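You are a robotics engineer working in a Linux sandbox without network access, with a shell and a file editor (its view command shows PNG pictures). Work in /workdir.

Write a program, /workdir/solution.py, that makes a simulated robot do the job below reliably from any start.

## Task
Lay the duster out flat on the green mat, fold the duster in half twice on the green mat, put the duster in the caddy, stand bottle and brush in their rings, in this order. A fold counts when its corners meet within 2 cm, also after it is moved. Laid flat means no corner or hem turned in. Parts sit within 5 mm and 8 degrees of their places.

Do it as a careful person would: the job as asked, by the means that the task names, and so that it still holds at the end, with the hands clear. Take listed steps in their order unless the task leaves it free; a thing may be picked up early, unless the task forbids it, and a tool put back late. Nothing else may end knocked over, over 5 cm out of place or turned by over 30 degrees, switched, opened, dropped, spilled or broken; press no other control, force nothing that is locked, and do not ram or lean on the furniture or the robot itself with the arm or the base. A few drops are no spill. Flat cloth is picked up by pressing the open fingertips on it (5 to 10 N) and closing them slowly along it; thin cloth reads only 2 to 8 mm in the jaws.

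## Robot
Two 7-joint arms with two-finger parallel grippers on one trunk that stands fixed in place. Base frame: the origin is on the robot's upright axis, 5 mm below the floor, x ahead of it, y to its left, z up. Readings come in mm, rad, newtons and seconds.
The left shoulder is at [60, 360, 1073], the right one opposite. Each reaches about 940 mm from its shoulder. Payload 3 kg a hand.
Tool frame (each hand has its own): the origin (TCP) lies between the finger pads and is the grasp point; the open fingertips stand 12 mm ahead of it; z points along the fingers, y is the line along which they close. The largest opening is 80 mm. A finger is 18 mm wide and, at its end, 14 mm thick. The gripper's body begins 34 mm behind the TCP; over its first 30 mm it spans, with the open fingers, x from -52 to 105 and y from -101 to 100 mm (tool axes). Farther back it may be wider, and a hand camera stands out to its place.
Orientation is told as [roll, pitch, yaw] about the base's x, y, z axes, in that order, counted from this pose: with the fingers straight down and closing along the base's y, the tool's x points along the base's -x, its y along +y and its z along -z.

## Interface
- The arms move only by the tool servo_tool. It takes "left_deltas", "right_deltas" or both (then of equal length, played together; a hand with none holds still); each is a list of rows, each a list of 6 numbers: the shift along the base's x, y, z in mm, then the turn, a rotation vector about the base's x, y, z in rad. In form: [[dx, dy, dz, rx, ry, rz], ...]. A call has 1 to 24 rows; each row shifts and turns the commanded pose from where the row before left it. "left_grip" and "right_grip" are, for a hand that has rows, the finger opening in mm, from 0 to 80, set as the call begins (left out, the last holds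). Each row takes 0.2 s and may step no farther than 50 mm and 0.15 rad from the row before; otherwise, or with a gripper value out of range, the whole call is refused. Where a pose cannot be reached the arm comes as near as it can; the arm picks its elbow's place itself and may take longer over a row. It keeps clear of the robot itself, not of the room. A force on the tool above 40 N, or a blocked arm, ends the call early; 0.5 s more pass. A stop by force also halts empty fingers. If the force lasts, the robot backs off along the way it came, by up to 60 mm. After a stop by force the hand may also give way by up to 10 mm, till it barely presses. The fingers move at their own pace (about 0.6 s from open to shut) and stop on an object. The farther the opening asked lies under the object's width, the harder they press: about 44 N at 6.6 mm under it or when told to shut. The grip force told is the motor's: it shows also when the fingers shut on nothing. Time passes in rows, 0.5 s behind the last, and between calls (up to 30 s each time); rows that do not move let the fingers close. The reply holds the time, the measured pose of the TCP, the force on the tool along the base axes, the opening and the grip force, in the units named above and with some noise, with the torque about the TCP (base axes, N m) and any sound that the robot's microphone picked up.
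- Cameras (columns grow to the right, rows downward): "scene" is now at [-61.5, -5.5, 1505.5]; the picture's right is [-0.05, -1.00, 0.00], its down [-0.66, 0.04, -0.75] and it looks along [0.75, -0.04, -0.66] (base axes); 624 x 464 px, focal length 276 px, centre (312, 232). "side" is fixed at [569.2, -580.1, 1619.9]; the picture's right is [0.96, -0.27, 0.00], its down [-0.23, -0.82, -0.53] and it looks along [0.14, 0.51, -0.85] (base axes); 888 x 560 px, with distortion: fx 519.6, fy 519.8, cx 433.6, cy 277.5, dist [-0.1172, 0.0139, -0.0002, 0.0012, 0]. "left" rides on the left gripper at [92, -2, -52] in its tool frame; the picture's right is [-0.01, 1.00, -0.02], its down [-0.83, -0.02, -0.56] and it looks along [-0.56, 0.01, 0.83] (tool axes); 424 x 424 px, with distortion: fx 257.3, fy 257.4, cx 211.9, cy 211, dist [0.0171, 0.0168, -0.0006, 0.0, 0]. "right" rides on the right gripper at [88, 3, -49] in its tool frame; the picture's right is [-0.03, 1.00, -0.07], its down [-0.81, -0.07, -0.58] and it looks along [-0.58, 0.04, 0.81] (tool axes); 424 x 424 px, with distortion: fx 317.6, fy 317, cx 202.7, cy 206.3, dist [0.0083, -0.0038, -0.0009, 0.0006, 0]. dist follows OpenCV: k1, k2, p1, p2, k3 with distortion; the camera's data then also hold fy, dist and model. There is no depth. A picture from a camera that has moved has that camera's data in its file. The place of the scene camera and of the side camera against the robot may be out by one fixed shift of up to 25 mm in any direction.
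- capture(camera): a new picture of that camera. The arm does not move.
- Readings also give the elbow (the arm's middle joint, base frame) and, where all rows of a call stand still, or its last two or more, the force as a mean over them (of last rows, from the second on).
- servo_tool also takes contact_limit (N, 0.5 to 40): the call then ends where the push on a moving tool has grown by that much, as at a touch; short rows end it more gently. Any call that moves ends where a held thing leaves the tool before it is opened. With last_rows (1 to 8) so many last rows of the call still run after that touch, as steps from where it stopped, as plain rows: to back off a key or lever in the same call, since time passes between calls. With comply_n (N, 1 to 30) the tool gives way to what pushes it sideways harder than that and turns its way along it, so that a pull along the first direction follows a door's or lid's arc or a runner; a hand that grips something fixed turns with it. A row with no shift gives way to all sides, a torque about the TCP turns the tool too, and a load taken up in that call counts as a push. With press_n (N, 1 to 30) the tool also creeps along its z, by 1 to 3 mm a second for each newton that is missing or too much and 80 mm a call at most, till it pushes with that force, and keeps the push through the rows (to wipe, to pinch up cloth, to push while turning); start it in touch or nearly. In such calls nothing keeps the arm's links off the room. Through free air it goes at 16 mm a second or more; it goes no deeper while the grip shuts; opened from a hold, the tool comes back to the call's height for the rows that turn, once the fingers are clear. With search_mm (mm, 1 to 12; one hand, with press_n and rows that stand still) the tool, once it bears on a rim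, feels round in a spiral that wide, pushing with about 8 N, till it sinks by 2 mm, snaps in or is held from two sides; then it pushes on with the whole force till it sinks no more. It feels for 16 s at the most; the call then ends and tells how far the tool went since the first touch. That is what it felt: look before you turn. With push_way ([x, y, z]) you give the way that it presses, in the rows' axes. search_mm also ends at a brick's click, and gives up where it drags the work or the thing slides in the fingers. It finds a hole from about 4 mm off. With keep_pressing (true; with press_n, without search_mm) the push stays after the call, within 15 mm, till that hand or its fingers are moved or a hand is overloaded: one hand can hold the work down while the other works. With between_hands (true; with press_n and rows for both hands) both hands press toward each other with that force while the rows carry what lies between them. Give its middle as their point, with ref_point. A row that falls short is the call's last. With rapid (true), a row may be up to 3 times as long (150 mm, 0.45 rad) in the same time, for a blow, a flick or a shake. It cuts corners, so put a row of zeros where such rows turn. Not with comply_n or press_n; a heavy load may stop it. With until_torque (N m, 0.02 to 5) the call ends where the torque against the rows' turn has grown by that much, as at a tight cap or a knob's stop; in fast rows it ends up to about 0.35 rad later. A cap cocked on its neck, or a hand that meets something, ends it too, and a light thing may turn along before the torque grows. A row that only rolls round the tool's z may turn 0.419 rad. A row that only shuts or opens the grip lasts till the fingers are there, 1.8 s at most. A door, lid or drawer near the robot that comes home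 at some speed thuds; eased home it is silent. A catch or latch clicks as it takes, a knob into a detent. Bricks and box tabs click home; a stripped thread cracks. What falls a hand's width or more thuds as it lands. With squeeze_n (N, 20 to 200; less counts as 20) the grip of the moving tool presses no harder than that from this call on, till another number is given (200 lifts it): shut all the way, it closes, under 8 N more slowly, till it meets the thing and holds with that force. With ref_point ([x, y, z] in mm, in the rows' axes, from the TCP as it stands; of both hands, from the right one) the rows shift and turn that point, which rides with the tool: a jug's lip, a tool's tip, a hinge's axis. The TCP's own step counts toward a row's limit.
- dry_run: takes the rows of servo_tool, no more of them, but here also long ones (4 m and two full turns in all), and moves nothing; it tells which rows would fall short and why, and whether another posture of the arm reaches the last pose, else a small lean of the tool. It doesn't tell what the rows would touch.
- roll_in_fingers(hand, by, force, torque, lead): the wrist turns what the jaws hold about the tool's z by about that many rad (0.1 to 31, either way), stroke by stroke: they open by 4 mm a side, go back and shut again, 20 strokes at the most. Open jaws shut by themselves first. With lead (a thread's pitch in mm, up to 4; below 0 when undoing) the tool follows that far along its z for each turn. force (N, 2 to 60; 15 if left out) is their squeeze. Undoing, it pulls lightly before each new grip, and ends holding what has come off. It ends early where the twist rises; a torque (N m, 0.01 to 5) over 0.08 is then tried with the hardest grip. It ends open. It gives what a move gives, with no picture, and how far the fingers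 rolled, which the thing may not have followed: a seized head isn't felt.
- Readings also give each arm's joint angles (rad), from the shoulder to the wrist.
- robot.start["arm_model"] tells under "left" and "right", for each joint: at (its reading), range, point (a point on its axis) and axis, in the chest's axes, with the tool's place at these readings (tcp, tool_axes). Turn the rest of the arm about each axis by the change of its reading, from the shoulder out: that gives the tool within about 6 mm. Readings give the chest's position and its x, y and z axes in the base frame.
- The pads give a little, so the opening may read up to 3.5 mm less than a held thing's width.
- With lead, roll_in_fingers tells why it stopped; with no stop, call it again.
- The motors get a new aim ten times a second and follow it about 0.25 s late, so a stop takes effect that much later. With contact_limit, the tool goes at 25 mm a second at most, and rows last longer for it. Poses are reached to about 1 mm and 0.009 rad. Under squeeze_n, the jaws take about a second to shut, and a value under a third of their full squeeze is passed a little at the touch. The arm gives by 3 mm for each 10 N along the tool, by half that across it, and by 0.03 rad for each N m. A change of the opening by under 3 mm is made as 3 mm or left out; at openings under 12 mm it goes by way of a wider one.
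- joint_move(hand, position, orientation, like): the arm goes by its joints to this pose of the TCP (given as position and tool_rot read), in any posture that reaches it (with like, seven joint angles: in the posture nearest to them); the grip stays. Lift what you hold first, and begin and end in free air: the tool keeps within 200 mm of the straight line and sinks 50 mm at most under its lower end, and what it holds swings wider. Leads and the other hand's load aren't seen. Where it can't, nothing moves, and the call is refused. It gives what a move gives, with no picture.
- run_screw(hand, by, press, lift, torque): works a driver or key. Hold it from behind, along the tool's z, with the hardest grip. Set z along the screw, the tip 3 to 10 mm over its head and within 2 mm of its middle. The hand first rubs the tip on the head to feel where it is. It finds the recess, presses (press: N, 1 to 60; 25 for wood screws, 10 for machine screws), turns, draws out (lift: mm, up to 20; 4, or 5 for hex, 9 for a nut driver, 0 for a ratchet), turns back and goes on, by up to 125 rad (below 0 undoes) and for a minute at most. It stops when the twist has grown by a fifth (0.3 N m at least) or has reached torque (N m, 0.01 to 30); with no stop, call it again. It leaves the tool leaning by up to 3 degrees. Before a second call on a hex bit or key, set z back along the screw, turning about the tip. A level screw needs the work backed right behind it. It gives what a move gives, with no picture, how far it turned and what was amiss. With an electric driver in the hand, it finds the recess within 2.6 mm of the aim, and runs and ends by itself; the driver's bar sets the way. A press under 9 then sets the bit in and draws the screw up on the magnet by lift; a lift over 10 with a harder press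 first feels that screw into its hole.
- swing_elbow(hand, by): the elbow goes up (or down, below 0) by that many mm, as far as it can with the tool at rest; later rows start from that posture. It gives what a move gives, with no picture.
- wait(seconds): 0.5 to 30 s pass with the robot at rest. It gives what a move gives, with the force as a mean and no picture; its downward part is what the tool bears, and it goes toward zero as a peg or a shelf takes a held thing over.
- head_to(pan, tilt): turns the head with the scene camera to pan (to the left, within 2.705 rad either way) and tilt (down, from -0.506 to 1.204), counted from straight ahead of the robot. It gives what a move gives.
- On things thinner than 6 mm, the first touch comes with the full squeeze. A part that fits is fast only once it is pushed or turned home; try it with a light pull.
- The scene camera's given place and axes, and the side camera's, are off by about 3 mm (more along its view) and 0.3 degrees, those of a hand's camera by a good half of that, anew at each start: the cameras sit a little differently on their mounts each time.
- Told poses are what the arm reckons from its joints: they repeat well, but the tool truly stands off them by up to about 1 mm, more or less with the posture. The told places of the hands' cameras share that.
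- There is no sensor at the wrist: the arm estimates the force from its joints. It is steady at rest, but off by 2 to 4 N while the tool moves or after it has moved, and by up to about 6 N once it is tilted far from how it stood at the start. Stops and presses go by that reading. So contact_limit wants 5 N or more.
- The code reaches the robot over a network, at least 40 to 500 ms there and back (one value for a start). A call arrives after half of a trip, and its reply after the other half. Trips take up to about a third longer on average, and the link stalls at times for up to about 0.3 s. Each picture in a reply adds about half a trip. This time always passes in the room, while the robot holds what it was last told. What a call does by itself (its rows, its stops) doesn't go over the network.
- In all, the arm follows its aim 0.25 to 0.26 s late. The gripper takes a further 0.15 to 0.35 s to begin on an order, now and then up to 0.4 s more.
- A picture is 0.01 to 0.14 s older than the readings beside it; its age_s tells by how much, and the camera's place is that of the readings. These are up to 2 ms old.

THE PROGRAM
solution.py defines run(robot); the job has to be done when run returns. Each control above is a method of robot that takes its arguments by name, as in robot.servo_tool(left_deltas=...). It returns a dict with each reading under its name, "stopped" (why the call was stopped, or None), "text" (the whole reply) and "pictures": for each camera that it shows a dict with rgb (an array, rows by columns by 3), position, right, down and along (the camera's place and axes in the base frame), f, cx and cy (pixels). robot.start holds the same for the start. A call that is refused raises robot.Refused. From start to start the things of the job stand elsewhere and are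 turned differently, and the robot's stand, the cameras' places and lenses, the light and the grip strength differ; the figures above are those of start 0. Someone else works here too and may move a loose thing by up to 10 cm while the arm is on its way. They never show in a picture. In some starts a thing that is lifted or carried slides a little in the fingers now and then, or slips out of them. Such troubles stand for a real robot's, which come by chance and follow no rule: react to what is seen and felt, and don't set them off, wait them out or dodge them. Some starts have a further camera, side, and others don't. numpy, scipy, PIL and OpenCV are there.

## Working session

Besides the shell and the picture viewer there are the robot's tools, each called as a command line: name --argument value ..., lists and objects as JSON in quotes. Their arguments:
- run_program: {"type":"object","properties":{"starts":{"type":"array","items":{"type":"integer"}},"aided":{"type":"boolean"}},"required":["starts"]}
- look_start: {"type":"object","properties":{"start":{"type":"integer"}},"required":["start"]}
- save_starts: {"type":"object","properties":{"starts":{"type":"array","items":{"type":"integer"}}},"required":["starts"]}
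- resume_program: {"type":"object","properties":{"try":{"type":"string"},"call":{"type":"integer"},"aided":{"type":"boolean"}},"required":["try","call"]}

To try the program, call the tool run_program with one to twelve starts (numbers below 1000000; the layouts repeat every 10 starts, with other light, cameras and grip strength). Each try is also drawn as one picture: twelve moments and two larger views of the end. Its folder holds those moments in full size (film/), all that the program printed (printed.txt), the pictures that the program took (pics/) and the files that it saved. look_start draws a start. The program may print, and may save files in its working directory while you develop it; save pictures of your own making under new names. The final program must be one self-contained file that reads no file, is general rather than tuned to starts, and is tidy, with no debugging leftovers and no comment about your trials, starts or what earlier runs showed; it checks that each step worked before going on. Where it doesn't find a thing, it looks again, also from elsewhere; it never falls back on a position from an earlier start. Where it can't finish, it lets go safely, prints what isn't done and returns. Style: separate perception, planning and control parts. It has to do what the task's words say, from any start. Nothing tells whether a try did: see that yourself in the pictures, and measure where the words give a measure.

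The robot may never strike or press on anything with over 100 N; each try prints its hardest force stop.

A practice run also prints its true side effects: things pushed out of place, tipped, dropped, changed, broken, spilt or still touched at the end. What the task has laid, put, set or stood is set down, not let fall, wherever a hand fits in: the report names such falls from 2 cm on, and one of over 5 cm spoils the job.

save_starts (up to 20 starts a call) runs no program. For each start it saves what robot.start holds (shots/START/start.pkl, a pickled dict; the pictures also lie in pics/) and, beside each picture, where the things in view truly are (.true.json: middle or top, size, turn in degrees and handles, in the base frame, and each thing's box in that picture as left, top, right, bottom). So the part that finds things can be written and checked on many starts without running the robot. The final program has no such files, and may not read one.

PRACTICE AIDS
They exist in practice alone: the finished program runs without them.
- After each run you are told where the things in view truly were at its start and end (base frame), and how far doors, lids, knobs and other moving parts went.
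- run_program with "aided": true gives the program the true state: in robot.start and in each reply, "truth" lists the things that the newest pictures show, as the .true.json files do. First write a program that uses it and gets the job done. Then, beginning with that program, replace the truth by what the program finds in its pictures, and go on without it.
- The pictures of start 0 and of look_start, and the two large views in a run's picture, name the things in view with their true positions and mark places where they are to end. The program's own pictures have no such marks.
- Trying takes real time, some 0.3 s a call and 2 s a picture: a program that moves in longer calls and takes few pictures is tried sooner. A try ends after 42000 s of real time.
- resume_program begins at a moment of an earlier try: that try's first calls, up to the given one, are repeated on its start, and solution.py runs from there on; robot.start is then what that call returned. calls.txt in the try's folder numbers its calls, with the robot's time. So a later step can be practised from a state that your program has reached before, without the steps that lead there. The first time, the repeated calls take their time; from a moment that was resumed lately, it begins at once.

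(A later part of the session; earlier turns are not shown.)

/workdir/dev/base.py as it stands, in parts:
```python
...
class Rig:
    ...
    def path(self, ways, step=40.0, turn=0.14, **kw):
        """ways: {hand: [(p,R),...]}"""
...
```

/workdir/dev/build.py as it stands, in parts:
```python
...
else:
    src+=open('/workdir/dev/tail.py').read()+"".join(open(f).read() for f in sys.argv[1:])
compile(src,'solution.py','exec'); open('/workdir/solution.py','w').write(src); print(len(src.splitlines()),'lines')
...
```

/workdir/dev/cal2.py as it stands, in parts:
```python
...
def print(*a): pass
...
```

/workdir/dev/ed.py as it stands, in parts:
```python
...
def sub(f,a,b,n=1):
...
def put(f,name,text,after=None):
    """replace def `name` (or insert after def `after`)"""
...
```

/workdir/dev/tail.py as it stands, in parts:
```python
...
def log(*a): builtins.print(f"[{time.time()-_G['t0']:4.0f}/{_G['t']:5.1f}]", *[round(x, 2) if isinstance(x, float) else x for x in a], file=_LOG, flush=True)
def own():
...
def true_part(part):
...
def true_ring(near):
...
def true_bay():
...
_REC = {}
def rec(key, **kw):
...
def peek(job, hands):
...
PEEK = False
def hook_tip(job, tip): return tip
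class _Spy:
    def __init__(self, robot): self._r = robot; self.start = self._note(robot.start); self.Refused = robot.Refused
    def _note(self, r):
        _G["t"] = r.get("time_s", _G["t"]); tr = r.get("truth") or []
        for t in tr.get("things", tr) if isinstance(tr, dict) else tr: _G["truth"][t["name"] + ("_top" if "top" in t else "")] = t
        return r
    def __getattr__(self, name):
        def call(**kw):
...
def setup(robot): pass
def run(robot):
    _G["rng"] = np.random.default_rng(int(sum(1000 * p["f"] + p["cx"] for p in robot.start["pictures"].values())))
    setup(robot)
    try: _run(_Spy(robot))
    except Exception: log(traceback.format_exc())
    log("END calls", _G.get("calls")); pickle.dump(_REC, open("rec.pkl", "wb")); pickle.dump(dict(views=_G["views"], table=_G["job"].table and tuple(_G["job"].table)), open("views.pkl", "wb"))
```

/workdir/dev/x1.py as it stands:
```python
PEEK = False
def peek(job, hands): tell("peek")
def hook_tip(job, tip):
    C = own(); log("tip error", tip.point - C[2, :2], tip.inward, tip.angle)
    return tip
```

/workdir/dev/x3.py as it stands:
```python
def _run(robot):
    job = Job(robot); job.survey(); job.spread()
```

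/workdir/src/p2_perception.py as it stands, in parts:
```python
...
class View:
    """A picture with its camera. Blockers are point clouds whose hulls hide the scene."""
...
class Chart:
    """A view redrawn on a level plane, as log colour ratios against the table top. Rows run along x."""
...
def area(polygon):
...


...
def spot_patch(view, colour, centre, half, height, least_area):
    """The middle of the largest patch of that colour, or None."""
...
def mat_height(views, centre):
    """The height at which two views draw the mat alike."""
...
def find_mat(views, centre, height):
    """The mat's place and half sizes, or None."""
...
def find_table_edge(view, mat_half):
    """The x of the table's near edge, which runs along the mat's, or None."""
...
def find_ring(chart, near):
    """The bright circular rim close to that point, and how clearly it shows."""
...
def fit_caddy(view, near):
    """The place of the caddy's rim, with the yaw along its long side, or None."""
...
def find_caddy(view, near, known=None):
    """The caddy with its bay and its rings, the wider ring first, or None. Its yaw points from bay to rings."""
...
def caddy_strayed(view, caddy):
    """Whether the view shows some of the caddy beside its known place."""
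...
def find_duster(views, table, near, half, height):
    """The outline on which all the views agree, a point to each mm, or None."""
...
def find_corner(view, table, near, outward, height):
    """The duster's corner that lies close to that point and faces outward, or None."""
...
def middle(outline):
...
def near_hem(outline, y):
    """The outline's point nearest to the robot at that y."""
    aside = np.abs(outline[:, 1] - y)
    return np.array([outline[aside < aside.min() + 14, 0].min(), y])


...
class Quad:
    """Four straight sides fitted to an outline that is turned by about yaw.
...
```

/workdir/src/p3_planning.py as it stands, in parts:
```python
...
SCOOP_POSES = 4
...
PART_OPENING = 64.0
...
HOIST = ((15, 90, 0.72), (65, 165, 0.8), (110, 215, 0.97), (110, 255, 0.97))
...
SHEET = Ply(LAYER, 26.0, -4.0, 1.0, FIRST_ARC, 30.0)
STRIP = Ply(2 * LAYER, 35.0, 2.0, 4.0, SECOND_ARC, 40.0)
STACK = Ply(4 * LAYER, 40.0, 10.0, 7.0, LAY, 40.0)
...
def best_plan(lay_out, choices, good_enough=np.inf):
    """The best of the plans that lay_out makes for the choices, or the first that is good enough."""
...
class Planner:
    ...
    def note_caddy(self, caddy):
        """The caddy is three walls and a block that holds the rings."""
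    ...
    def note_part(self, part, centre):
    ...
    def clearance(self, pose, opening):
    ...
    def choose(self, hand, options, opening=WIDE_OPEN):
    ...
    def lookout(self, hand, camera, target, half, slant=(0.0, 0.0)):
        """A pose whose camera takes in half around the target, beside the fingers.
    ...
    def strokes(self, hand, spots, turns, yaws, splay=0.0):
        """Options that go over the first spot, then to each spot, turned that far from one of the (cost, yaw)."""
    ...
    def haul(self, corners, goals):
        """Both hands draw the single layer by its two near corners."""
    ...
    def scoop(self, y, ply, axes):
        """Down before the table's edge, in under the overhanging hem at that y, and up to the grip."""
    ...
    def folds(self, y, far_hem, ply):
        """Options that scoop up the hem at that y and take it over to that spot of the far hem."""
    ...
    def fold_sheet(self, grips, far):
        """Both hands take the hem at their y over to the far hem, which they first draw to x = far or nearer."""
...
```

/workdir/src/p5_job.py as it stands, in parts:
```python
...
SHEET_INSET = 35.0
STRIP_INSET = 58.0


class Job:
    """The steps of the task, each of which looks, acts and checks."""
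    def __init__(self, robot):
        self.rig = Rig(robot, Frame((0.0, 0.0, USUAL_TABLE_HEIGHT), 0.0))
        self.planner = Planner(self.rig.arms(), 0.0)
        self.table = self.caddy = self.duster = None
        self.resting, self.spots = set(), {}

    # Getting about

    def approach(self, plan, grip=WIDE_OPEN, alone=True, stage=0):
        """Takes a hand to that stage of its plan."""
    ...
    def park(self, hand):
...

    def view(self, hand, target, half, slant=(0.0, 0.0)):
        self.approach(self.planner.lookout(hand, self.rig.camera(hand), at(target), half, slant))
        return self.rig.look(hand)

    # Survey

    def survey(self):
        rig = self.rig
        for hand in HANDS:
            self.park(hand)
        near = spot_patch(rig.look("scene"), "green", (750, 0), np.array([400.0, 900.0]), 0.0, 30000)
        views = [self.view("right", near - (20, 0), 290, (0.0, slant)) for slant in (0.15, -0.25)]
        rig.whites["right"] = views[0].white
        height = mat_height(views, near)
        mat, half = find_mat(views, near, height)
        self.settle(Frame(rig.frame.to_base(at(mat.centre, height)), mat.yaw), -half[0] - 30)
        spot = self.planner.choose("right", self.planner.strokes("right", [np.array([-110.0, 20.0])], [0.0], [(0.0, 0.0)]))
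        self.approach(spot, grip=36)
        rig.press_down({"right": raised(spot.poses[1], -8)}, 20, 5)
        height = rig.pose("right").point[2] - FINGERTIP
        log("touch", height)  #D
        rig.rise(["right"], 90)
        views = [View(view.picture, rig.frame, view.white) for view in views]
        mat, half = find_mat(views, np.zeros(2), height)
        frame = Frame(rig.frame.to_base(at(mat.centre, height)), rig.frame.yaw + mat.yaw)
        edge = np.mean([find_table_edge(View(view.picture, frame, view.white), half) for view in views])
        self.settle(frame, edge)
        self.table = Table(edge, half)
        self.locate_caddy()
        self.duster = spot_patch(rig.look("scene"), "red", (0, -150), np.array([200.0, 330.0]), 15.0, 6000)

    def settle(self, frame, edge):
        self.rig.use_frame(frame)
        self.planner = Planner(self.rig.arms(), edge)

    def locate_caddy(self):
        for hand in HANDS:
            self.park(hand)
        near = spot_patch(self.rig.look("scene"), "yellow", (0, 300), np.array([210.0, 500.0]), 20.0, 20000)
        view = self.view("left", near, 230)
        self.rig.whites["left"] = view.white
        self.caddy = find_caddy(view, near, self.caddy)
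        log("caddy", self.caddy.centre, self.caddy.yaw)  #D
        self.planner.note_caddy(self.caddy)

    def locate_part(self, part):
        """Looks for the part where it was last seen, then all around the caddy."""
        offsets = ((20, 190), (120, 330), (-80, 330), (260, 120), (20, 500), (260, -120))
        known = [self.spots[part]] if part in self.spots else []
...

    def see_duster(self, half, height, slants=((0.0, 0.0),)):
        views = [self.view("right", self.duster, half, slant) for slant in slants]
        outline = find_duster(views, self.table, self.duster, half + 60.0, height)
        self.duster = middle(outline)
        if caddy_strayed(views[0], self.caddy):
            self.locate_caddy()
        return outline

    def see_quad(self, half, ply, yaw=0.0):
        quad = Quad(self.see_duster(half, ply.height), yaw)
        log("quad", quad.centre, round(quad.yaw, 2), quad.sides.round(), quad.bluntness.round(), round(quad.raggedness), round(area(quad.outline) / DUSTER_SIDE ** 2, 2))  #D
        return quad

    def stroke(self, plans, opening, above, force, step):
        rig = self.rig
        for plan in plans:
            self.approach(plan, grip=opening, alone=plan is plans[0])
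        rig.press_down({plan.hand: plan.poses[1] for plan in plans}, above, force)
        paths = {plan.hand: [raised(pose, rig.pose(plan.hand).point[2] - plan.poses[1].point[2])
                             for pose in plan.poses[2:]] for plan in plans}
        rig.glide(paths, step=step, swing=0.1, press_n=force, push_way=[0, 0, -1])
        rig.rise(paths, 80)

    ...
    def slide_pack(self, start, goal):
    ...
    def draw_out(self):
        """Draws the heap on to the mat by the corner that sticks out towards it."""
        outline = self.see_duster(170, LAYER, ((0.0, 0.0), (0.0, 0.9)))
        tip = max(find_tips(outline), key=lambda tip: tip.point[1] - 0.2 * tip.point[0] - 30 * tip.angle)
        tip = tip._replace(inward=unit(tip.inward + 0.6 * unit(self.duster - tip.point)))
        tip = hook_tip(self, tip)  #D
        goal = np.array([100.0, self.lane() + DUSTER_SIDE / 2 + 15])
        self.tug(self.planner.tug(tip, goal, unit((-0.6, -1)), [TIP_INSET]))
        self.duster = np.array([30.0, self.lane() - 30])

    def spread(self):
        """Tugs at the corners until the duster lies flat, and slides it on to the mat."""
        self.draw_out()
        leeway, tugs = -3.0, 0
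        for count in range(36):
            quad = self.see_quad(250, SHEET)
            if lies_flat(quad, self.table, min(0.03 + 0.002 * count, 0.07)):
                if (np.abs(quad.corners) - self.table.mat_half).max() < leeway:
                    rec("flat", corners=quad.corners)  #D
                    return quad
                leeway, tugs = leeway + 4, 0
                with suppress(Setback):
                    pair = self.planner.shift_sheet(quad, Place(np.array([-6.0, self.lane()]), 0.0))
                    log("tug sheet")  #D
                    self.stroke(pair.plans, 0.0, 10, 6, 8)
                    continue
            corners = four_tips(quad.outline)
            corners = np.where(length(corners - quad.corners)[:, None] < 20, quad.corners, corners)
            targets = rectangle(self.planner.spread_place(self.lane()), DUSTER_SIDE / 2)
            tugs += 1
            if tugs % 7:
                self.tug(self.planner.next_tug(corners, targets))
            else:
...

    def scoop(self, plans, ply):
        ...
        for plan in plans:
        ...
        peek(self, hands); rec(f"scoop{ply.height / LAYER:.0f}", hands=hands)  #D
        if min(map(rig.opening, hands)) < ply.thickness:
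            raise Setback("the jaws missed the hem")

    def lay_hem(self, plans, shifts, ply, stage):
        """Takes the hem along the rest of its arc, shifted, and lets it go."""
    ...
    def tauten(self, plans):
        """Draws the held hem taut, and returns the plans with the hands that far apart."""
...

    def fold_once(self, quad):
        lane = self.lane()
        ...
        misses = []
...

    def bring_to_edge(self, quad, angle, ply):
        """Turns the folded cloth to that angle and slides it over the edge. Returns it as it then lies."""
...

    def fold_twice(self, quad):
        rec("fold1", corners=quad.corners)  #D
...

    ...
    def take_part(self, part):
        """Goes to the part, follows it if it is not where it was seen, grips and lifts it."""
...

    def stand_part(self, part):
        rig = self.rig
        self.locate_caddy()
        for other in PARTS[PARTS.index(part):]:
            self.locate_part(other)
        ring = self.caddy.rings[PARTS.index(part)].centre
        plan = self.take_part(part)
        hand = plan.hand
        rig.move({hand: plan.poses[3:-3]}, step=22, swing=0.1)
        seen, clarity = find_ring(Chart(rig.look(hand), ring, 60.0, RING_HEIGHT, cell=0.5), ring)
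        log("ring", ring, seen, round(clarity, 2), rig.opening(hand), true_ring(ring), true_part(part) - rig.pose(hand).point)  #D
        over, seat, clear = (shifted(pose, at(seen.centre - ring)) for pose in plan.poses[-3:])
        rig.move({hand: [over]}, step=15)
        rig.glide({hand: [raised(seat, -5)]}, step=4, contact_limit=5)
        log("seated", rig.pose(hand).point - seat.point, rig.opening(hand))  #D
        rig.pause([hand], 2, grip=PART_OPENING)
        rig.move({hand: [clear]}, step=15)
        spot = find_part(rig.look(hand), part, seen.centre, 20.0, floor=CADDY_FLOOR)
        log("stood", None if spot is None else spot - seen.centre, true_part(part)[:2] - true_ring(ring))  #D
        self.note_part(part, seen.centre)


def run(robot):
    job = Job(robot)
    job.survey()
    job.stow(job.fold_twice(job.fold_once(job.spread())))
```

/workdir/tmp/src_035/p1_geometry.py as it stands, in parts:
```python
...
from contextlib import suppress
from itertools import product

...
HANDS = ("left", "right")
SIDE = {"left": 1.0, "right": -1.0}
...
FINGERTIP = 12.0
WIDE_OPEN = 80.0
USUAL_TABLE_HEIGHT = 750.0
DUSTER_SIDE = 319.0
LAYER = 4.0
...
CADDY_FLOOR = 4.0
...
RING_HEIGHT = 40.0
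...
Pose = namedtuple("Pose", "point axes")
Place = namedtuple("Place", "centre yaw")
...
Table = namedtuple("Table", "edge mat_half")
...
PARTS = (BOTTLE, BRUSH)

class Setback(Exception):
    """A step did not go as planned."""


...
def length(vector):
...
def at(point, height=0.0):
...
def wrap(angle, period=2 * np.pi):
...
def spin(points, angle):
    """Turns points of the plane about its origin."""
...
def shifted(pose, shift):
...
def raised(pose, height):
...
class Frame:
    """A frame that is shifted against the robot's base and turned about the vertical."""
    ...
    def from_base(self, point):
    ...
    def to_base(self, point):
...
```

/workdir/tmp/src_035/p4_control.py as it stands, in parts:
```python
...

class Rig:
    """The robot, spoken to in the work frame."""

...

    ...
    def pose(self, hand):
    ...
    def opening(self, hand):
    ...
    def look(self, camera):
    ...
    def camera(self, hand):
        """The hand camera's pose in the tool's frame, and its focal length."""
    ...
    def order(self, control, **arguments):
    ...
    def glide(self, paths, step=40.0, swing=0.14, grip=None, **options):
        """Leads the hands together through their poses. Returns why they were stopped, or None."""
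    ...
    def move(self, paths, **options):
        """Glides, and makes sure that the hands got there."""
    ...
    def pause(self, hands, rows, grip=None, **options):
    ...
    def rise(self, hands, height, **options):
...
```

View /workdir/tmp/m.png

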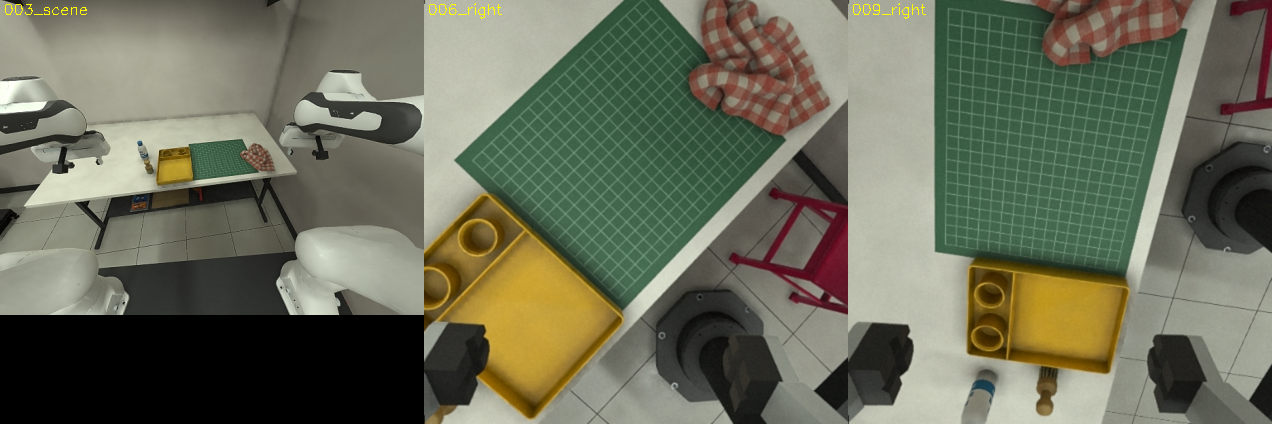

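```bash
cd /workdir && cat > tmp/e.py <<'E'
exec(open('/workdir/dev/ed.py').read())
put(4,'press_down','''
    def turn_head(self, pan, tilt):
        self.order(self.robot.head_to, pan=pan, tilt=tilt)

    def press_down(self, poses, above, force):
        """Lowers the hands on to what lies at most that far above the poses, and presses on it."""
        self.move({hand: [raised(pose, above)] for hand, pose in poses.items()}, step=25)
        self.glide({hand: [pose] for hand, pose in poses.items()}, step=2.5, contact_limit=5)
        for _ in range(5):
            heights = {hand: self.pose(hand).point[2] for hand in poses}
            self.pause(poses, 3, press_n=force, push_way=DOWN)
            if all(heights[hand] - self.pose(hand).point[2] < 6 for hand in poses):
                return
        raise Setback("the fingers found nothing to press on")

    def lower(self, hand, goal):
        """Lowers what the hand holds until it bears on something. Returns how far that is above the goal."""
        self.glide({hand: [raised(goal, -4)]}, step=3, contact_limit=9)
        return self.pose(hand).point[2] - goal.point[2]
''')
put(4,'holds','''
    def holds(self, hand):
        return self.opening(hand) > 1 and self.reading[f"{hand}_finger_force"] > 5
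''',after='opening')
sub(4,'class Rig:','DOWN = [0, 0, -1]\n\n\nclass Rig:')
sub(5,'push_way=[0, 0, -1]','push_way=DOWN',0)
put(5,'view','''
    def view(self, hand, target, half, slant=(0.0, 0.0)):
        self.approach(self.planner.lookout(hand, self.rig.camera(hand), at(target), half, slant))
        return self.rig.look(hand)

    def scan(self, name, colour, centre, half, height, least_area):
        """Roughly where the head camera sees the thing of that colour."""
        for hand in HANDS:
            self.park(hand)
        for pan, tilt in ((0.0, 0.75), (0.5, 0.75), (-0.5, 0.75), (0.0, 0.45)):
            self.rig.turn_head(pan, tilt)
            spot = spot_patch(self.rig.look("scene"), colour, centre, np.array(half), height, least_area)
            if spot is not None:
                return spot
        raise Setback(f"the {name} was not found")

    def let_go(self):
        """Sets down whatever the hands hold, opens them and lifts them clear."""
        rig = self.rig
        for hand in sorted(set(HANDS) - self.resting):
            with suppress(Setback):
                if rig.holds(hand):
                    goal = rig.pose(hand)
                    while goal.point[2] > 34 and self.planner.clearance(goal, rig.opening(hand)) > 10:
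                        goal = raised(goal, -4)
                    rig.lower(hand, goal)
                rig.pause([hand], 3, grip=min(WIDE_OPEN, rig.opening(hand) + 36))
                rig.rise([hand], np.clip(200 - rig.pose(hand).point[2], 30, 90), step=12)

    def persist(self, step, tries):
        """Tries the step until it works."""
        for remaining in reversed(range(tries)):
            try:
                return step()
            except Setback as setback:
                log("SETBACK", setback)  #D
                self.let_go()
                if not remaining:
                    raise setback
''')
put(5,'survey','''
    def survey(self):
        """Finds the mat, which gives the work frame, and the table's edge."""
        rig = self.rig
        self.settle(BASE_FRAME, 0.0)
        near = self.scan("mat", "green", (750, 0), (400, 900), 0.0, 30000)
        views = [self.view("right", near - (20, 0), 290, (0.0, slant)) for slant in next(self.survey_slants)]
        rig.whites["right"] = views[0].white
        height = mat_height(views, near)
        frame, half = self.mat_frame(views, near, height)
        self.settle(frame, -half[0] - 30)
        frame, half = self.mat_frame(views, np.zeros(2), self.feel_mat())
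        edges = [find_table_edge(View(view.picture, frame, view.white), half) for view in views]
        edges = [edge for edge in edges if edge is not None]
        if not edges or np.ptp(edges) > 14:
            raise Setback("the table's edge was not found")
        self.settle(frame, np.mean(edges))
        self.table = Table(np.mean(edges), half)
        log("table", edges, half)  #D

    def mat_frame(self, views, near, height):
        """The frame in the middle of the mat, and the mat's half sizes."""
        frame = self.rig.frame
        found = find_mat([View(view.picture, frame, view.white) for view in views], near, height)
        if found is None:
            raise Setback("the mat was not found")
        mat, half = found
        return Frame(frame.to_base(at(mat.centre, height)), frame.yaw + mat.yaw), half

    def feel_mat(self):
        """The mat's height, by touch."""
        plan = self.planner.choose("right", self.planner.strokes("right", [np.array([-110, 20])], [0], [(0, 0)]))
        self.approach(plan, grip=36)
        self.rig.press_down({"right": raised(plan.poses[1], -30)}, 62, 5)
        height = self.rig.pose("right").point[2] - FINGERTIP
        log("touch", height)  #D
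        self.rig.rise(["right"], 90)
        return height
''')
put(5,'locate_caddy','''
    def locate_caddy(self):
        near = self.scan("caddy", "yellow", (0, 300), (210, 500), 20.0, 20000)
        for slant in SLANTS:
            view = self.view("left", near, 230, slant)
            self.rig.whites["left"] = view.white
            caddy = find_caddy(view, near, self.caddy)
            if caddy:
                log("caddy", caddy.centre, caddy.yaw)  #D
                self.caddy = caddy
                return self.planner.note_caddy(caddy)
        raise Setback("the caddy was not found")
''')
put(5,'see_duster','''
    def locate_duster(self):
        self.duster = self.scan("duster", "red", (0, -50), (200, 430), 15.0, 6000)

    def see_duster(self, half, height, slants=((0.0, 0.0),)):
        """The duster's outline, from a look that is aimed at its middle."""
        for extra in SLANTS:
            aim = self.duster
            views = [self.view("right", aim, half, np.add(slant, extra)) for slant in slants]
            outline = find_duster(views, self.table, aim, half + 60.0, height)
            if caddy_strayed(views[0], self.caddy):
                self.locate_caddy()
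            if outline is None:
                self.locate_duster()
                continue
            self.duster = middle(outline)
            if length(self.duster - aim) < 75:
                return outline
        raise Setback("the duster was not found")
''')
sub(5,'''        outline = self.see_duster(170, LAYER, ((0.0, 0.0), (0.0, 0.9)))
''','''        self.locate_duster()
        outline = self.see_duster(170, LAYER, ((0.0, 0.0), (0.0, 0.9)))
''')
sub(5,'''        self.draw_out()
''','')
sub(5,'''                    return quad
                leeway''','''                    return
                leeway''')
sub(5,'''        self.rig = Rig(robot, Frame((0.0, 0.0, USUAL_TABLE_HEIGHT), 0.0))''','''        self.rig = Rig(robot, BASE_FRAME)''')
sub(5,'''        self.resting, self.spots = set(), {}
''','''        self.resting, self.spots = set(), {}
        self.survey_slants = cycle(((0.25, -0.3), (0.1, -0.45), (0.4, -0.15)))
''')
sub(5,'''self.table = self.caddy = self.duster = None''','''self.table = self.caddy = self.duster = self.quad = None''')
sub(5,'''STRIP_INSET = 58.0
''','''STRIP_INSET = 58.0
SLANTS = ((0.0, 0.0), (0.0, 0.35), (-0.35, 0.0), (0.0, -0.35))
BASE_FRAME = Frame((0.0, 0.0, USUAL_TABLE_HEIGHT), 0.0)
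''')
sub(1,'from itertools import product','from functools import partial\nfrom itertools import cycle, product')
put(5,'see_quad','''
    def see_quad(self, half, ply, yaw=0.0):
        self.quad = Quad(self.see_duster(half, ply.height), yaw)
        quad = self.quad; log("quad", quad.centre, round(quad.yaw, 2), quad.sides.round(), quad.bluntness.round(), round(quad.raggedness), round(area(quad.outline) / DUSTER_SIDE ** 2, 2))  #D
        return self.quad

    def check_fold(self, half, ply, size):
        """Makes sure that the cloth on the mat has about that size."""
        self.duster = np.array([-90.0, self.lane()])
        sides = self.see_quad(half, ply).sides
        if np.abs(sides.reshape(2, 2).mean(axis=0) - size).max() > 30:
            raise Failure("the fold came out crooked")
''')
sub(1,'''class Setback(Exception):
    """A step did not go as planned."""
''','''class Failure(Exception):
    """The job cannot be finished."""


class Setback(Failure):
    """A step did not go as planned, and may be tried again."""
''')
sub(5,'''        if min(map(rig.opening, hands)) < ply.thickness:
''','''        if min(map(rig.opening, hands)) < ply.thickness:
            rig.pause(hands, 3, grip=WIDE_OPEN)
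            rig.move({plan.hand: plan.poses[SCOOP_POSES - 2::-1] for plan in plans}, step=12)
''')
put(5,'fold_once','''
    def haul_to_edge(self, grips):
        """Draws the flat duster's near hem over the table's edge, squarely and far enough at each hand's y."""
        edge = self.table.edge
        goals = np.array([(edge - SHEET.overhang, grips[hand] + SIDE[hand] * SHEET_INSET) for hand in HANDS])
        corners = self.see_quad(250, SHEET).corners[[0, 3]]
        for _ in range(3):
            self.stroke(self.planner.haul(corners, goals).plans, 0.0, 10, 6, 12)
            self.duster = np.array([edge + 75, goals[:, 1].mean()])
            quad = self.see_quad(220, SHEET)
            hems = [near_hem(quad.outline, grips[hand]) for hand in HANDS]
            corners = np.c_[hems, quad.corners[[0, 3], 1]]
            log("hems", np.subtract(hems, edge), (corners - goals)[:, 1]); _G["hems"] = np.subtract(hems, edge)[::-1]  #D
            if (np.abs(corners - goals) < (5, 12)).all():
                return

    def fold_once(self):
        """Both hands take the near hem over to the far one."""
        lane = self.lane()
        grips = {hand: lane + SIDE[hand] * (DUSTER_SIDE / 2 - SHEET_INSET) for hand in HANDS}
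        plans = self.planner.fold_sheet(grips, DUSTER_SIDE / 2 + 8 - self.table.mat_half[0]).plans
        self.haul_to_edge(grips)
        self.scoop(plans, SHEET)
        plans = self.tauten(plans)
        self.rig.move({plan.hand: plan.poses[SCOOP_POSES:-1] for plan in plans}, step=18)
        misses = []
        for plan in plans:
            expected = plan.poses[-2].point[0] - SHEET.path[-2][0], lane + SIDE[plan.hand] * DUSTER_SIDE / 2
            misses.append(self.corner_miss(plan.hand, np.array(expected), SHEET))
        rec("miss1", misses=misses, hems=_G["hems"])  #D
        aside = np.mean(misses, axis=0)[1] - 7
        self.lay_hem(plans, [(1.3 * miss[0], aside) for miss in misses], SHEET, -1)
        self.check_fold(190, STRIP, (DUSTER_SIDE / 2, DUSTER_SIDE))
        rec("fold1", corners=self.quad.corners)  #D

    def corner_miss(self, hand, expected, ply):
        """How far from the expected place the hand's camera sees the far corner on its side. Zero if it is hidden."""
        corner = find_corner(self.rig.look(hand), self.table, expected, (1.0, SIDE[hand]), ply.height)
        log("corner", hand, expected, corner)  #D
        return np.zeros(2) if corner is None else corner - expected
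''')
sub(2,'''    """The outline's point nearest to the robot at that y."""
    aside = np.abs(outline[:, 1] - y)
    return np.array([outline[aside < aside.min() + 14, 0].min(), y])''','''    """The outline's least x around that y."""
    aside = np.abs(outline[:, 1] - y)
    return outline[aside < aside.min() + 14, 0].min()''')
put(5,'bring_to_edge','''
    def bring_to_edge(self, angle, ply):
        """Turns the folded cloth to that angle and slides it over the edge. Returns it as it then lies."""
        quad = self.quad
        shape = spin(quad.corners - quad.centre, angle - quad.yaw)
        goal = np.array([self.table.edge - ply.overhang + np.ptp(shape[:, 0]) / 2, self.lane()])
        on_mat, centre = shape[:, 0] > -40, quad.centre
        for _ in range(4):
            self.slide_pack(Place(centre, quad.yaw), Place(goal, angle + 0.05 * (angle - quad.yaw)))
            quad = self.see_quad(shape[:, 0].max() + 55, ply, angle)
            centre = (quad.corners - shape)[on_mat].mean(axis=0)
            log("at edge", centre - goal, round(quad.yaw - angle, 3), quad.corners.round().tolist())  #D
            if abs(centre[0] - goal[0]) < 5 and abs(quad.yaw - angle) < 0.05:
                break
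        rec(f"edge{ply.height / LAYER:.0f}", err=centre - goal, yaw=quad.yaw - angle, corners=quad.corners)  #D
        if abs(centre[0] - goal[0]) > 14:
            raise Setback("the folded duster does not slide to the table's edge")
        return quad
''')
put(5,'fold_twice','''
    def fold_twice(self):
        """The right hand takes the near end of the strip over to the far one, which the left hand watches."""
        quad = self.bring_to_edge(np.pi / 2, STRIP)
        y = quad.corners[1, 1] - STRIP_INSET
        drift = 0.5 * (y - quad.centre[1])
        far = np.array([DUSTER_SIDE / 2 + 7 - self.table.mat_half[0], y + drift])
        plan = self.planner.choose("right", self.planner.folds(y, far, STRIP), STRIP.release)
        expected = far + (0, STRIP_INSET)
        watch = self.planner.watch("left", self.rig.camera("left"), expected, plan)
        self.scoop([plan], STRIP)
        self.rig.move({plan.hand: plan.poses[SCOOP_POSES:-3]}, step=18)
        self.approach(watch, alone=False)
        miss = self.corner_miss("left", expected, STRIP)
        rec("miss2", misses=[miss])  #D
        self.lay_hem([plan], [miss * (1.15, 1.0)], STRIP, -3)
        self.check_fold(130, STACK, DUSTER_SIDE / 2)
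        rec("fold2", corners=self.quad.corners)  #D
''')
put(5,'stow','''
    def stow(self):
        """Carries the stack by its loose corners and lays it in the caddy's bay."""
        rig = self.rig
        y = self.bring_to_edge(0.75 * np.pi, STACK).corners[1, 1]
        self.locate_caddy()
        for part in PARTS:
            with suppress(Setback):
                self.locate_part(part)
        bay = Place(self.caddy.bay, wrap(self.caddy.yaw, np.pi / 2))
        plan = best_plan(lambda hand: self.planner.stow(hand, y, bay), HANDS)
        hand, over = plan.hand, SCOOP_POSES + len(HOIST)
        log("stow", hand, plan.score, y, bay)  #D
        self.scoop([plan], STACK)
        log("head sees", fit_caddy(rig.look("scene"), self.caddy.centre))  #D
        rig.move({hand: plan.poses[SCOOP_POSES:over + 1]}, step=20, swing=0.1)
        log("head sees", fit_caddy(rig.look("scene"), self.caddy.centre)); peek(self, [hand])  #D
        rig.move({hand: plan.poses[over + 1:]}, step=11)
        peek(self, [hand]); rec("release4", hands=[hand])  #D
        rig.pause([hand], 3, grip=STACK.release)
        rig.rise([hand], 80, step=12)
        self.check_bay()

    def check_bay(self):
        bay, yaw = self.caddy.bay, self.caddy.yaw
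        for slant in SLANTS:
            view = self.view("left", bay, 170, slant)
            outline = find_duster([view], self.table, bay, 170.0, STACK.height + CADDY_FLOOR)
            if outline is not None: quad = Quad(outline, wrap(yaw, np.pi / 2)); log("in bay", spin(quad.centre - bay, -yaw), np.abs(spin(outline - bay, -yaw)).max(), quad.sides.round(), true_bay()); rec("bay", off=true_bay(), yaw=wrap(quad.yaw - yaw, np.pi / 2))  #D
            if outline is not None and np.abs(spin(middle(outline) - bay, -yaw)).max() < 32:
                return
        raise Failure("the duster does not lie in the bay")
''')
put(5,'stand_part','''
    def stand_part(self, part):
        """Carries the part to its ring and stands it there, or else puts it back."""
        rig = self.rig
        self.locate_caddy()
        for other in PARTS[PARTS.index(part):]:
            self.locate_part(other)
        ring = self.caddy.rings[PARTS.index(part)].centre
        plan = self.take_part(part)
        hand = plan.hand
        hook_carry(self, plan)  #D
        rig.move({hand: plan.poses[3:-3]}, step=22, swing=0.1)
        seen, clarity = find_ring(Chart(rig.look(hand), ring, 60.0, RING_HEIGHT, cell=0.5), ring)
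        log("ring", ring, seen, round(clarity, 2), rig.opening(hand), true_ring(ring), true_part(part) - rig.pose(hand).point)  #D
        over, seat, clear = (shifted(pose, at(seen.centre - ring)) for pose in plan.poses[-3:])
        if clarity > 0.18:
            rig.move({hand: [over]}, step=15)
            if rig.lower(hand, seat) < 16:
                log("seated", rig.pose(hand).point - seat.point, rig.opening(hand))  #D
                self.leave_part(hand, clear)
                return self.note_part(part, seen.centre)
            rig.move({hand: [over]}, step=15)
        rig.move({hand: plan.poses[-4:1:-1]}, step=22, swing=0.1)
        rig.lower(hand, plan.poses[1])
        self.leave_part(hand, plan.poses[0])
        raise Setback(f"the {part.name} did not go into its ring")

    def leave_part(self, hand, clear):
        self.rig.pause([hand], 2, grip=PART_OPENING)
        self.rig.move({hand: [clear]}, step=15)
''')
put(5,'run','''
def run(robot):
    job = Job(robot)
    tasks = [
        ("lay the duster out flat", [job.survey, job.locate_caddy, job.draw_out, job.spread], 3),
        ("fold it twice", [job.fold_once, job.fold_twice], 3),
        ("put it in the caddy", [job.stow], 3),
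    ] + [(f"stand the {part.name} in its ring", [partial(job.stand_part, part)], 8) for part in PARTS]
    try:
        while tasks:
            _, steps, tries = tasks[0]
            for step in steps:
                job.persist(step, tries)
            tasks.pop(0)
            if hook_task(job, len(tasks)): return  #D
    except Failure as failure:
        print(f"Not done, as {failure}: {', '.join(name for name, _, _ in tasks)}.")
        log("FAILURE", failure)  #D
    finally:
        job.let_go()
        for hand in HANDS:
            with suppress(Setback):
                job.park(hand)
''')
sub('dev/tail.py','def hook_tip(job, tip): return tip','''def hook_tip(job, tip): return tip
def hook_task(job, left): return False
def hook_carry(job, plan): pass
def save_state(job, tag):
    r = job.rig; s = r.robot.start
    _REC["state_" + tag] = dict(call=_G["calls"], arm_model=s["arm_model"], frame=(r.frame.origin, r.frame.yaw), table=tuple(job.table), whites=r.whites, caddy=(*job.caddy[:3], [tuple(x) for x in job.caddy.rings]), spots={p.name: v for p, v in job.spots.items()}, resting=set(job.resting))
    log("STATE", tag, _G["calls"])''')
sub('dev/tail.py','''        return r
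    def __getattr__''','''        if _G["job"] and own() is not None: _REC["last"] = dict(C=own(), centre=_G["job"].rig.frame.from_base(_G["truth"]["duster"]["centre"]))
        return r
    def __getattr__''')
E
python tmp/e.py; echo 'def hook_task(job, left): return True' > dev/x3.py; cat > dev/x6.py <<'E'
def hook_task(job, left):
    if left != 2: return False
    rig = job.rig; save_state(job, "stowed")
    for part in PARTS:
        job.locate_part(part)
        try:
            plan = job.take_part(part); h = plan.hand
            way = plan.poses[2:-2]; run = np.r_[0, np.cumsum(length(np.diff([p.point for p in way], axis=0)))]
            s = _G["rng"].uniform(0.15, 0.97) * run[-1]; k = np.searchsorted(run, s)
            goal = Pose(np.array([np.interp(s, run, c) for c in np.transpose([p.point for p in way])]), way[k].axes)
            rig.move({h: way[1:k] + [goal]}, step=22, swing=0.1); rig.pause([h], 3, grip=80)
        except Setback as e: log("SETBACK", e); h = "left"
        near = rig.pose(h).point[:2]; job.let_go()
        job.view("left", near, 250)
        c = true_part(part); job.planner.note_part(part, c[:2])
        for slant in ((0, 0), (0, 0.5), (0, -0.5)): job.view("left", c[:2], 150, slant)
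        t = _G["truth"][{"bottle": "shelf cleaner bottle", "brush": "round shelf brush"}[part.name]]
        log("DROPPED", part.name, near, true_part(part), t["tilt"], len(_G["views"])); rec("drop_" + part.name, near=near)
    save_state(job, "dropped")
    return True
E
python dev/build.py dev/x1.py dev/x6.py
```

```text
1686 lines
```

run_program --starts '[80,81,82,83,84,85,86,87,88,89]' --aided true

```text
start 80: the program ran to its end; ended at 399 s after 187 calls; force stops 0; side effects: none; picture: runs/042_start80/film.png
truly, at the start (base frame, mm): duster middle [757.0, -393.0, 763.0], its own corners [[747.0, -414.0, 747.0], [868.0, -434.0, 748.0], [732.0, -291.0, 749.0], [609.0, -460.0, 749.0]], 36% lying open; green mat top [772.0, -140.0, 745.0], turned -85.0 degrees; caddy top [666.0, 158.0, 749.0], turned -84.0 degrees; caddy middle [706.0, 162.0, 765.0], turned -84.0 degrees; shelf cleaner bottle middle [794.0, 369.0, 816.0], turned -98.0 degrees; round shelf brush middle [667.0, 312.0, 793.0], turned -75.0 degrees
truly, at the end (base frame, mm): duster middle [658.0, 163.0, 762.0], its own corners [[584.0, 92.0, 761.0], [595.0, 76.0, 752.0], [593.0, 80.0, 770.0], [590.0, 83.0, 765.0]], 26% lying open; green mat top [772.0, -140.0, 745.0], turned -85.0 degrees; caddy top [666.0, 158.0, 749.0], turned -84.0 degrees; caddy middle [706.0, 162.0, 765.0], turned -84.0 degrees; shelf cleaner bottle middle [794.0, 373.0, 816.0], turned -98.0 degrees; round shelf brush middle [755.0, 169.0, 790.0], turned -125.0 degrees
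truly, parts that move: ceiling light switch turns from -7 (shut) to 7 (open) degrees: 7 at the start, 7 to 7 on the way, 7 at the end; shelf light switch turns from -7 (shut) to 7 (open) degrees: 7 at the start, 7 to 7 on the way, 7 at the end

start 81: the program ran to its end; ended at 534 s after 225 calls; force stops 0; side effects: none; picture: runs/042_start81/film.png
truly, at the start (base frame, mm): duster middle [824.0, -272.0, 763.0], its own corners [[815.0, -294.0, 745.0], [937.0, -311.0, 745.0], [765.0, -173.0, 747.0], [689.0, -323.0, 748.0]], 32% lying open; green mat top [754.0, 8.0, 742.0], turned -80.0 degrees; caddy top [721.0, 304.0, 746.0], turned -60.0 degrees; caddy middle [756.0, 324.0, 762.0], turned -60.0 degrees; shelf cleaner bottle middle [732.0, 487.0, 813.0], turned -61.0 degrees; round shelf brush middle [619.0, 444.0, 790.0], turned -88.0 degrees
truly, at the end (base frame, mm): duster middle [721.0, 305.0, 759.0], its own corners [[704.0, 200.0, 757.0], [702.0, 202.0, 749.0], [703.0, 218.0, 766.0], [691.0, 218.0, 763.0]], 23% lying open; green mat top [754.0, 8.0, 742.0], turned -80.0 degrees; caddy top [720.0, 304.0, 746.0], turned -60.0 degrees; caddy middle [755.0, 324.0, 762.0], turned -60.0 degrees; shelf cleaner bottle middle [670.0, 365.0, 776.0], turned -57.0 degrees; round shelf brush middle [827.0, 276.0, 782.0], turned -163.0 degrees; shelf light switch middle [741.0, -610.0, 1145.0], turned to 7.0 degrees (shut -7.0, open 7.0); ceiling light switch middle [768.0, -605.0, 1145.0], turned to 7.0 degrees (shut -7.0, open 7.0)
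truly, parts that move: shelf light switch turns from -7 (shut) to 7 (open) degrees: 7 at the start, 7 to 7 on the way, 7 at the end; ceiling light switch turns from -7 (shut) to 7 (open) degrees: 7 at the start, 7 to 7 on the way, 7 at the end

start 82: the program ran to its end; ended at 497 s after 234 calls; force stops 0; side effects: none; picture: runs/042_start82/film.png
truly, at the start (base frame, mm): duster middle [795.0, -375.0, 764.0], its own corners [[777.0, -391.0, 747.0], [872.0, -480.0, 748.0], [825.0, -267.0, 749.0], [646.0, -338.0, 750.0]], 34% lying open; green mat top [766.0, -156.0, 745.0], turned -94.0 degrees; caddy top [714.0, 167.0, 749.0], turned -95.0 degrees; caddy middle [754.0, 163.0, 765.0], turned -95.0 degrees; shelf cleaner bottle middle [860.0, 314.0, 816.0], turned -81.0 degrees; round shelf brush middle [728.0, 339.0, 793.0], turned -88.0 degrees; ceiling light switch middle [625.0, -753.0, 1148.0], turned to 7.0 degrees (shut -7.0, open 7.0)
truly, at the end (base frame, mm): duster middle [707.0, 175.0, 761.0], its own corners [[621.0, 111.0, 762.0], [623.0, 111.0, 752.0], [636.0, 105.0, 770.0], [623.0, 109.0, 768.0]], 26% lying open; green mat top [766.0, -156.0, 745.0], turned -94.0 degrees; caddy top [714.0, 167.0, 749.0], turned -95.0 degrees; caddy middle [754.0, 163.0, 765.0], turned -95.0 degrees; shelf cleaner bottle middle [799.0, 245.0, 800.0], turned -55.0 degrees; round shelf brush middle [762.0, 149.0, 788.0], turned -125.0 degrees; ceiling light switch middle [625.0, -753.0, 1148.0], turned to 7.0 degrees (shut -7.0, open 7.0)
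truly, parts that move: ceiling light switch turns from -7 (shut) to 7 (open) degrees: 7 at the start, 7 to 7 on the way, 7 at the end

start 83: the program ran to its end; ended at 461 s after 237 calls; force stops 0; side effects: none; picture: runs/042_start83/film.png
truly, at the start (base frame, mm): duster middle [597.0, -685.0, 766.0], its own corners [[579.0, -695.0, 751.0], [664.0, -781.0, 749.0], [639.0, -544.0, 752.0], [443.0, -654.0, 751.0]], 34% lying open; green mat top [666.0, -400.0, 747.0], turned -98.0 degrees; caddy top [678.0, -126.0, 751.0], turned -76.0 degrees; caddy middle [716.0, -116.0, 767.0], turned -76.0 degrees; shelf cleaner bottle middle [786.0, 93.0, 818.0], turned -71.0 degrees; round shelf brush middle [681.0, 102.0, 795.0], turned -79.0 degrees
truly, at the end (base frame, mm): duster middle [675.0, -128.0, 764.0], its own corners [[612.0, -214.0, 761.0], [621.0, -218.0, 754.0], [626.0, -213.0, 772.0], [624.0, -220.0, 767.0]], 24% lying open; green mat top [666.0, -400.0, 747.0], turned -98.0 degrees; caddy top [678.0, -126.0, 751.0], turned -76.0 degrees; caddy middle [716.0, -116.0, 767.0], turned -76.0 degrees; shelf cleaner bottle middle [747.0, -15.0, 853.0], turned -67.0 degrees; round shelf brush middle [644.0, 0.0, 784.0], turned 37.0 degrees
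truly, parts that move: ceiling light switch turns from -7 (shut) to 7 (open) degrees: 7 at the start, 7 to 7 on the way, 7 at the end; shelf light switch turns from -7 (shut) to 7 (open) degrees: 7 at the start, 7 to 7 on the way, 7 at the end

start 84: the program ran to its end; ended at 506 s after 232 calls; force stops 0; side effects: none; picture: runs/042_start84/film.png
truly, at the start (base frame, mm): duster middle [687.0, -403.0, 756.0], its own corners [[671.0, -418.0, 742.0], [751.0, -511.0, 742.0], [724.0, -240.0, 744.0], [542.0, -360.0, 743.0]], 42% lying open; green mat top [748.0, -194.0, 739.0], turned -96.0 degrees; caddy top [718.0, 86.0, 743.0], turned -72.0 degrees; caddy middle [756.0, 99.0, 759.0], turned -72.0 degrees; shelf cleaner bottle middle [854.0, 301.0, 810.0], turned -112.0 degrees; round shelf brush middle [746.0, 310.0, 787.0], turned -135.0 degrees
truly, at the end (base frame, mm): duster middle [713.0, 90.0, 756.0], its own corners [[653.0, 6.0, 754.0], [663.0, -6.0, 746.0], [669.0, -5.0, 763.0], [664.0, -6.0, 758.0]], 26% lying open; green mat top [748.0, -194.0, 739.0], turned -96.0 degrees; caddy top [718.0, 86.0, 743.0], turned -72.0 degrees; caddy middle [756.0, 99.0, 759.0], turned -72.0 degrees; shelf cleaner bottle middle [1077.0, 371.0, 763.0], turned 58.0 degrees; round shelf brush middle [770.0, 209.0, 822.0], turned 154.0 degrees; shelf light switch middle [558.0, -782.0, 1142.0], turned to 7.0 degrees (shut -7.0, open 7.0); ceiling light switch middle [584.0, -785.0, 1142.0], turned to 7.0 degrees (shut -7.0, open 7.0)
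truly, parts that move: shelf light switch turns from -7 (shut) to 7 (open) degrees: 7 at the start, 7 to 7 on the way, 7 at the end; ceiling light switch turns from -7 (shut) to 7 (open) degrees: 7 at the start, 7 to 7 on the way, 7 at the end

start 85: the program ran to its end; ended at 600 s after 281 calls; force stops 0; side effects: none; picture: runs/042_start85/film.png
truly, at the start (base frame, mm): duster middle [831.0, -393.0, 756.0], its own corners [[811.0, -406.0, 739.0], [896.0, -488.0, 739.0], [844.0, -273.0, 741.0], [685.0, -360.0, 741.0]], 33% lying open; green mat top [770.0, -208.0, 736.0], turned -89.0 degrees; caddy top [757.0, 81.0, 740.0], turned -79.0 degrees; caddy middle [796.0, 88.0, 756.0], turned -79.0 degrees; shelf cleaner bottle middle [813.0, 277.0, 807.0], turned -110.0 degrees; round shelf brush middle [689.0, 265.0, 784.0], turned -75.0 degrees
truly, at the end (base frame, mm): duster middle [755.0, 86.0, 754.0], its own corners [[691.0, 4.0, 749.0], [693.0, 2.0, 743.0], [703.0, 7.0, 762.0], [698.0, 4.0, 758.0]], 23% lying open; green mat top [770.0, -208.0, 736.0], turned -89.0 degrees; caddy top [757.0, 81.0, 740.0], turned -79.0 degrees; caddy middle [796.0, 89.0, 756.0], turned -79.0 degrees; shelf cleaner bottle middle [732.0, 156.0, 776.0], turned -76.0 degrees; round shelf brush middle [736.0, 241.0, 757.0], turned -171.0 degrees
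truly, parts that move: ceiling light switch turns from -7 (shut) to 7 (open) degrees: 7 at the start, 7 to 7 on the way, 7 at the end; shelf light switch turns from -7 (shut) to 7 (open) degrees: 7 at the start, 7 to 7 on the way, 7 at the end

start 86: the program ran to its end; ended at 567 s after 244 calls; force stops 0; side effects: none; picture: runs/042_start86/film.png
truly, at the start (base frame, mm): duster middle [766.0, -407.0, 751.0], its own corners [[746.0, -419.0, 734.0], [843.0, -494.0, 734.0], [769.0, -278.0, 735.0], [604.0, -402.0, 736.0]], 34% lying open; green mat top [775.0, -153.0, 731.0], turned -90.0 degrees; caddy top [710.0, 172.0, 735.0], turned -90.0 degrees; caddy middle [750.0, 172.0, 751.0], turned -90.0 degrees; shelf cleaner bottle middle [845.0, 346.0, 802.0], turned -115.0 degrees; round shelf brush middle [703.0, 339.0, 779.0], turned -67.0 degrees
truly, at the end (base frame, mm): duster middle [709.0, 175.0, 748.0], its own corners [[636.0, 92.0, 744.0], [646.0, 100.0, 738.0], [636.0, 109.0, 755.0], [636.0, 96.0, 751.0]], 24% lying open; green mat top [775.0, -153.0, 731.0], turned -90.0 degrees; caddy top [710.0, 172.0, 735.0], turned -90.0 degrees; caddy middle [750.0, 172.0, 751.0], turned -90.0 degrees; shelf cleaner bottle middle [796.0, 515.0, 756.0], turned 103.0 degrees; round shelf brush middle [750.0, 216.0, 803.0], turned -106.0 degrees; shelf light switch middle [650.0, -759.0, 1134.0], turned to 7.0 degrees (shut -7.0, open 7.0)
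truly, parts that move: shelf light switch turns from -7 (shut) to 7 (open) degrees: 7 at the start, 7 to 7 on the way, 7 at the end; ceiling light switch turns from -7 (shut) to 7 (open) degrees: 7 at the start, 7 to 7 on the way, 7 at the end

start 87: the program ran to its end; ended at 440 s after 197 calls; force stops 0; side effects: none; picture: runs/042_start87/film.png
truly, at the start (base frame, mm): duster middle [817.0, -388.0, 759.0], its own corners [[807.0, -412.0, 742.0], [927.0, -447.0, 742.0], [790.0, -278.0, 744.0], [664.0, -430.0, 744.0]], 35% lying open; green mat top [762.0, -110.0, 740.0], turned -84.0 degrees; caddy top [655.0, 175.0, 743.0], turned -81.0 degrees; caddy middle [694.0, 181.0, 759.0], turned -81.0 degrees; shelf cleaner bottle middle [783.0, 353.0, 810.0], turned -99.0 degrees; round shelf brush middle [634.0, 378.0, 787.0], turned -112.0 degrees
truly, at the end (base frame, mm): duster middle [649.0, 177.0, 755.0], its own corners [[584.0, 89.0, 753.0], [592.0, 90.0, 746.0], [592.0, 95.0, 765.0], [589.0, 92.0, 760.0]], 25% lying open; green mat top [762.0, -110.0, 740.0], turned -84.0 degrees; caddy top [654.0, 175.0, 743.0], turned -81.0 degrees; caddy middle [693.0, 181.0, 759.0], turned -81.0 degrees; shelf cleaner bottle middle [640.0, 181.0, 784.0], turned 98.0 degrees; round shelf brush middle [684.0, 264.0, 785.0], turned -168.0 degrees

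start 88: the program ran to its end; ended at 449 s after 222 calls; force stops 0; side effects: none; picture: runs/042_start88/film.png
truly, at the start (base frame, mm): duster middle [813.0, -329.0, 762.0], its own corners [[803.0, -354.0, 745.0], [920.0, -368.0, 745.0], [783.0, -219.0, 746.0], [662.0, -387.0, 747.0]], 35% lying open; green mat top [752.0, -72.0, 742.0], turned -85.0 degrees; caddy top [723.0, 235.0, 746.0], turned -83.0 degrees; caddy middle [763.0, 240.0, 762.0], turned -83.0 degrees; shelf cleaner bottle middle [771.0, 434.0, 813.0], turned -61.0 degrees; round shelf brush middle [642.0, 387.0, 790.0], turned -78.0 degrees
truly, at the end (base frame, mm): duster middle [726.0, 232.0, 758.0], its own corners [[660.0, 146.0, 755.0], [665.0, 141.0, 749.0], [665.0, 162.0, 768.0], [661.0, 153.0, 764.0]], 24% lying open; green mat top [752.0, -72.0, 742.0], turned -85.0 degrees; caddy top [724.0, 235.0, 746.0], turned -83.0 degrees; caddy middle [764.0, 240.0, 762.0], turned -83.0 degrees; shelf cleaner bottle middle [804.0, 221.0, 781.0], turned -175.0 degrees; round shelf brush middle [642.0, 387.0, 790.0], turned -78.0 degrees

start 89: the program ran to its end; ended at 497 s after 212 calls; force stops 0; side effects: none; picture: runs/042_start89/film.png
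truly, at the start (base frame, mm): duster middle [689.0, -484.0, 767.0], its own corners [[679.0, -503.0, 752.0], [801.0, -534.0, 752.0], [644.0, -389.0, 752.0], [541.0, -527.0, 754.0]], 34% lying open; green mat top [719.0, -251.0, 749.0], turned -100.0 degrees; caddy top [740.0, 66.0, 753.0], turned -107.0 degrees; caddy middle [778.0, 54.0, 769.0], turned -107.0 degrees; shelf cleaner bottle middle [866.0, 223.0, 820.0], turned -104.0 degrees; round shelf brush middle [769.0, 231.0, 797.0], turned -86.0 degrees
truly, at the end (base frame, mm): duster middle [737.0, 68.0, 767.0], its own corners [[638.0, 31.0, 767.0], [644.0, 20.0, 756.0], [647.0, 24.0, 778.0], [643.0, 20.0, 773.0]], 25% lying open; green mat top [719.0, -251.0, 749.0], turned -100.0 degrees; caddy top [740.0, 66.0, 753.0], turned -107.0 degrees; caddy middle [778.0, 54.0, 769.0], turned -107.0 degrees; shelf cleaner bottle middle [852.0, 182.0, 820.0], turned -109.0 degrees; round shelf brush middle [810.0, 297.0, 770.0], turned -10.0 degrees
```

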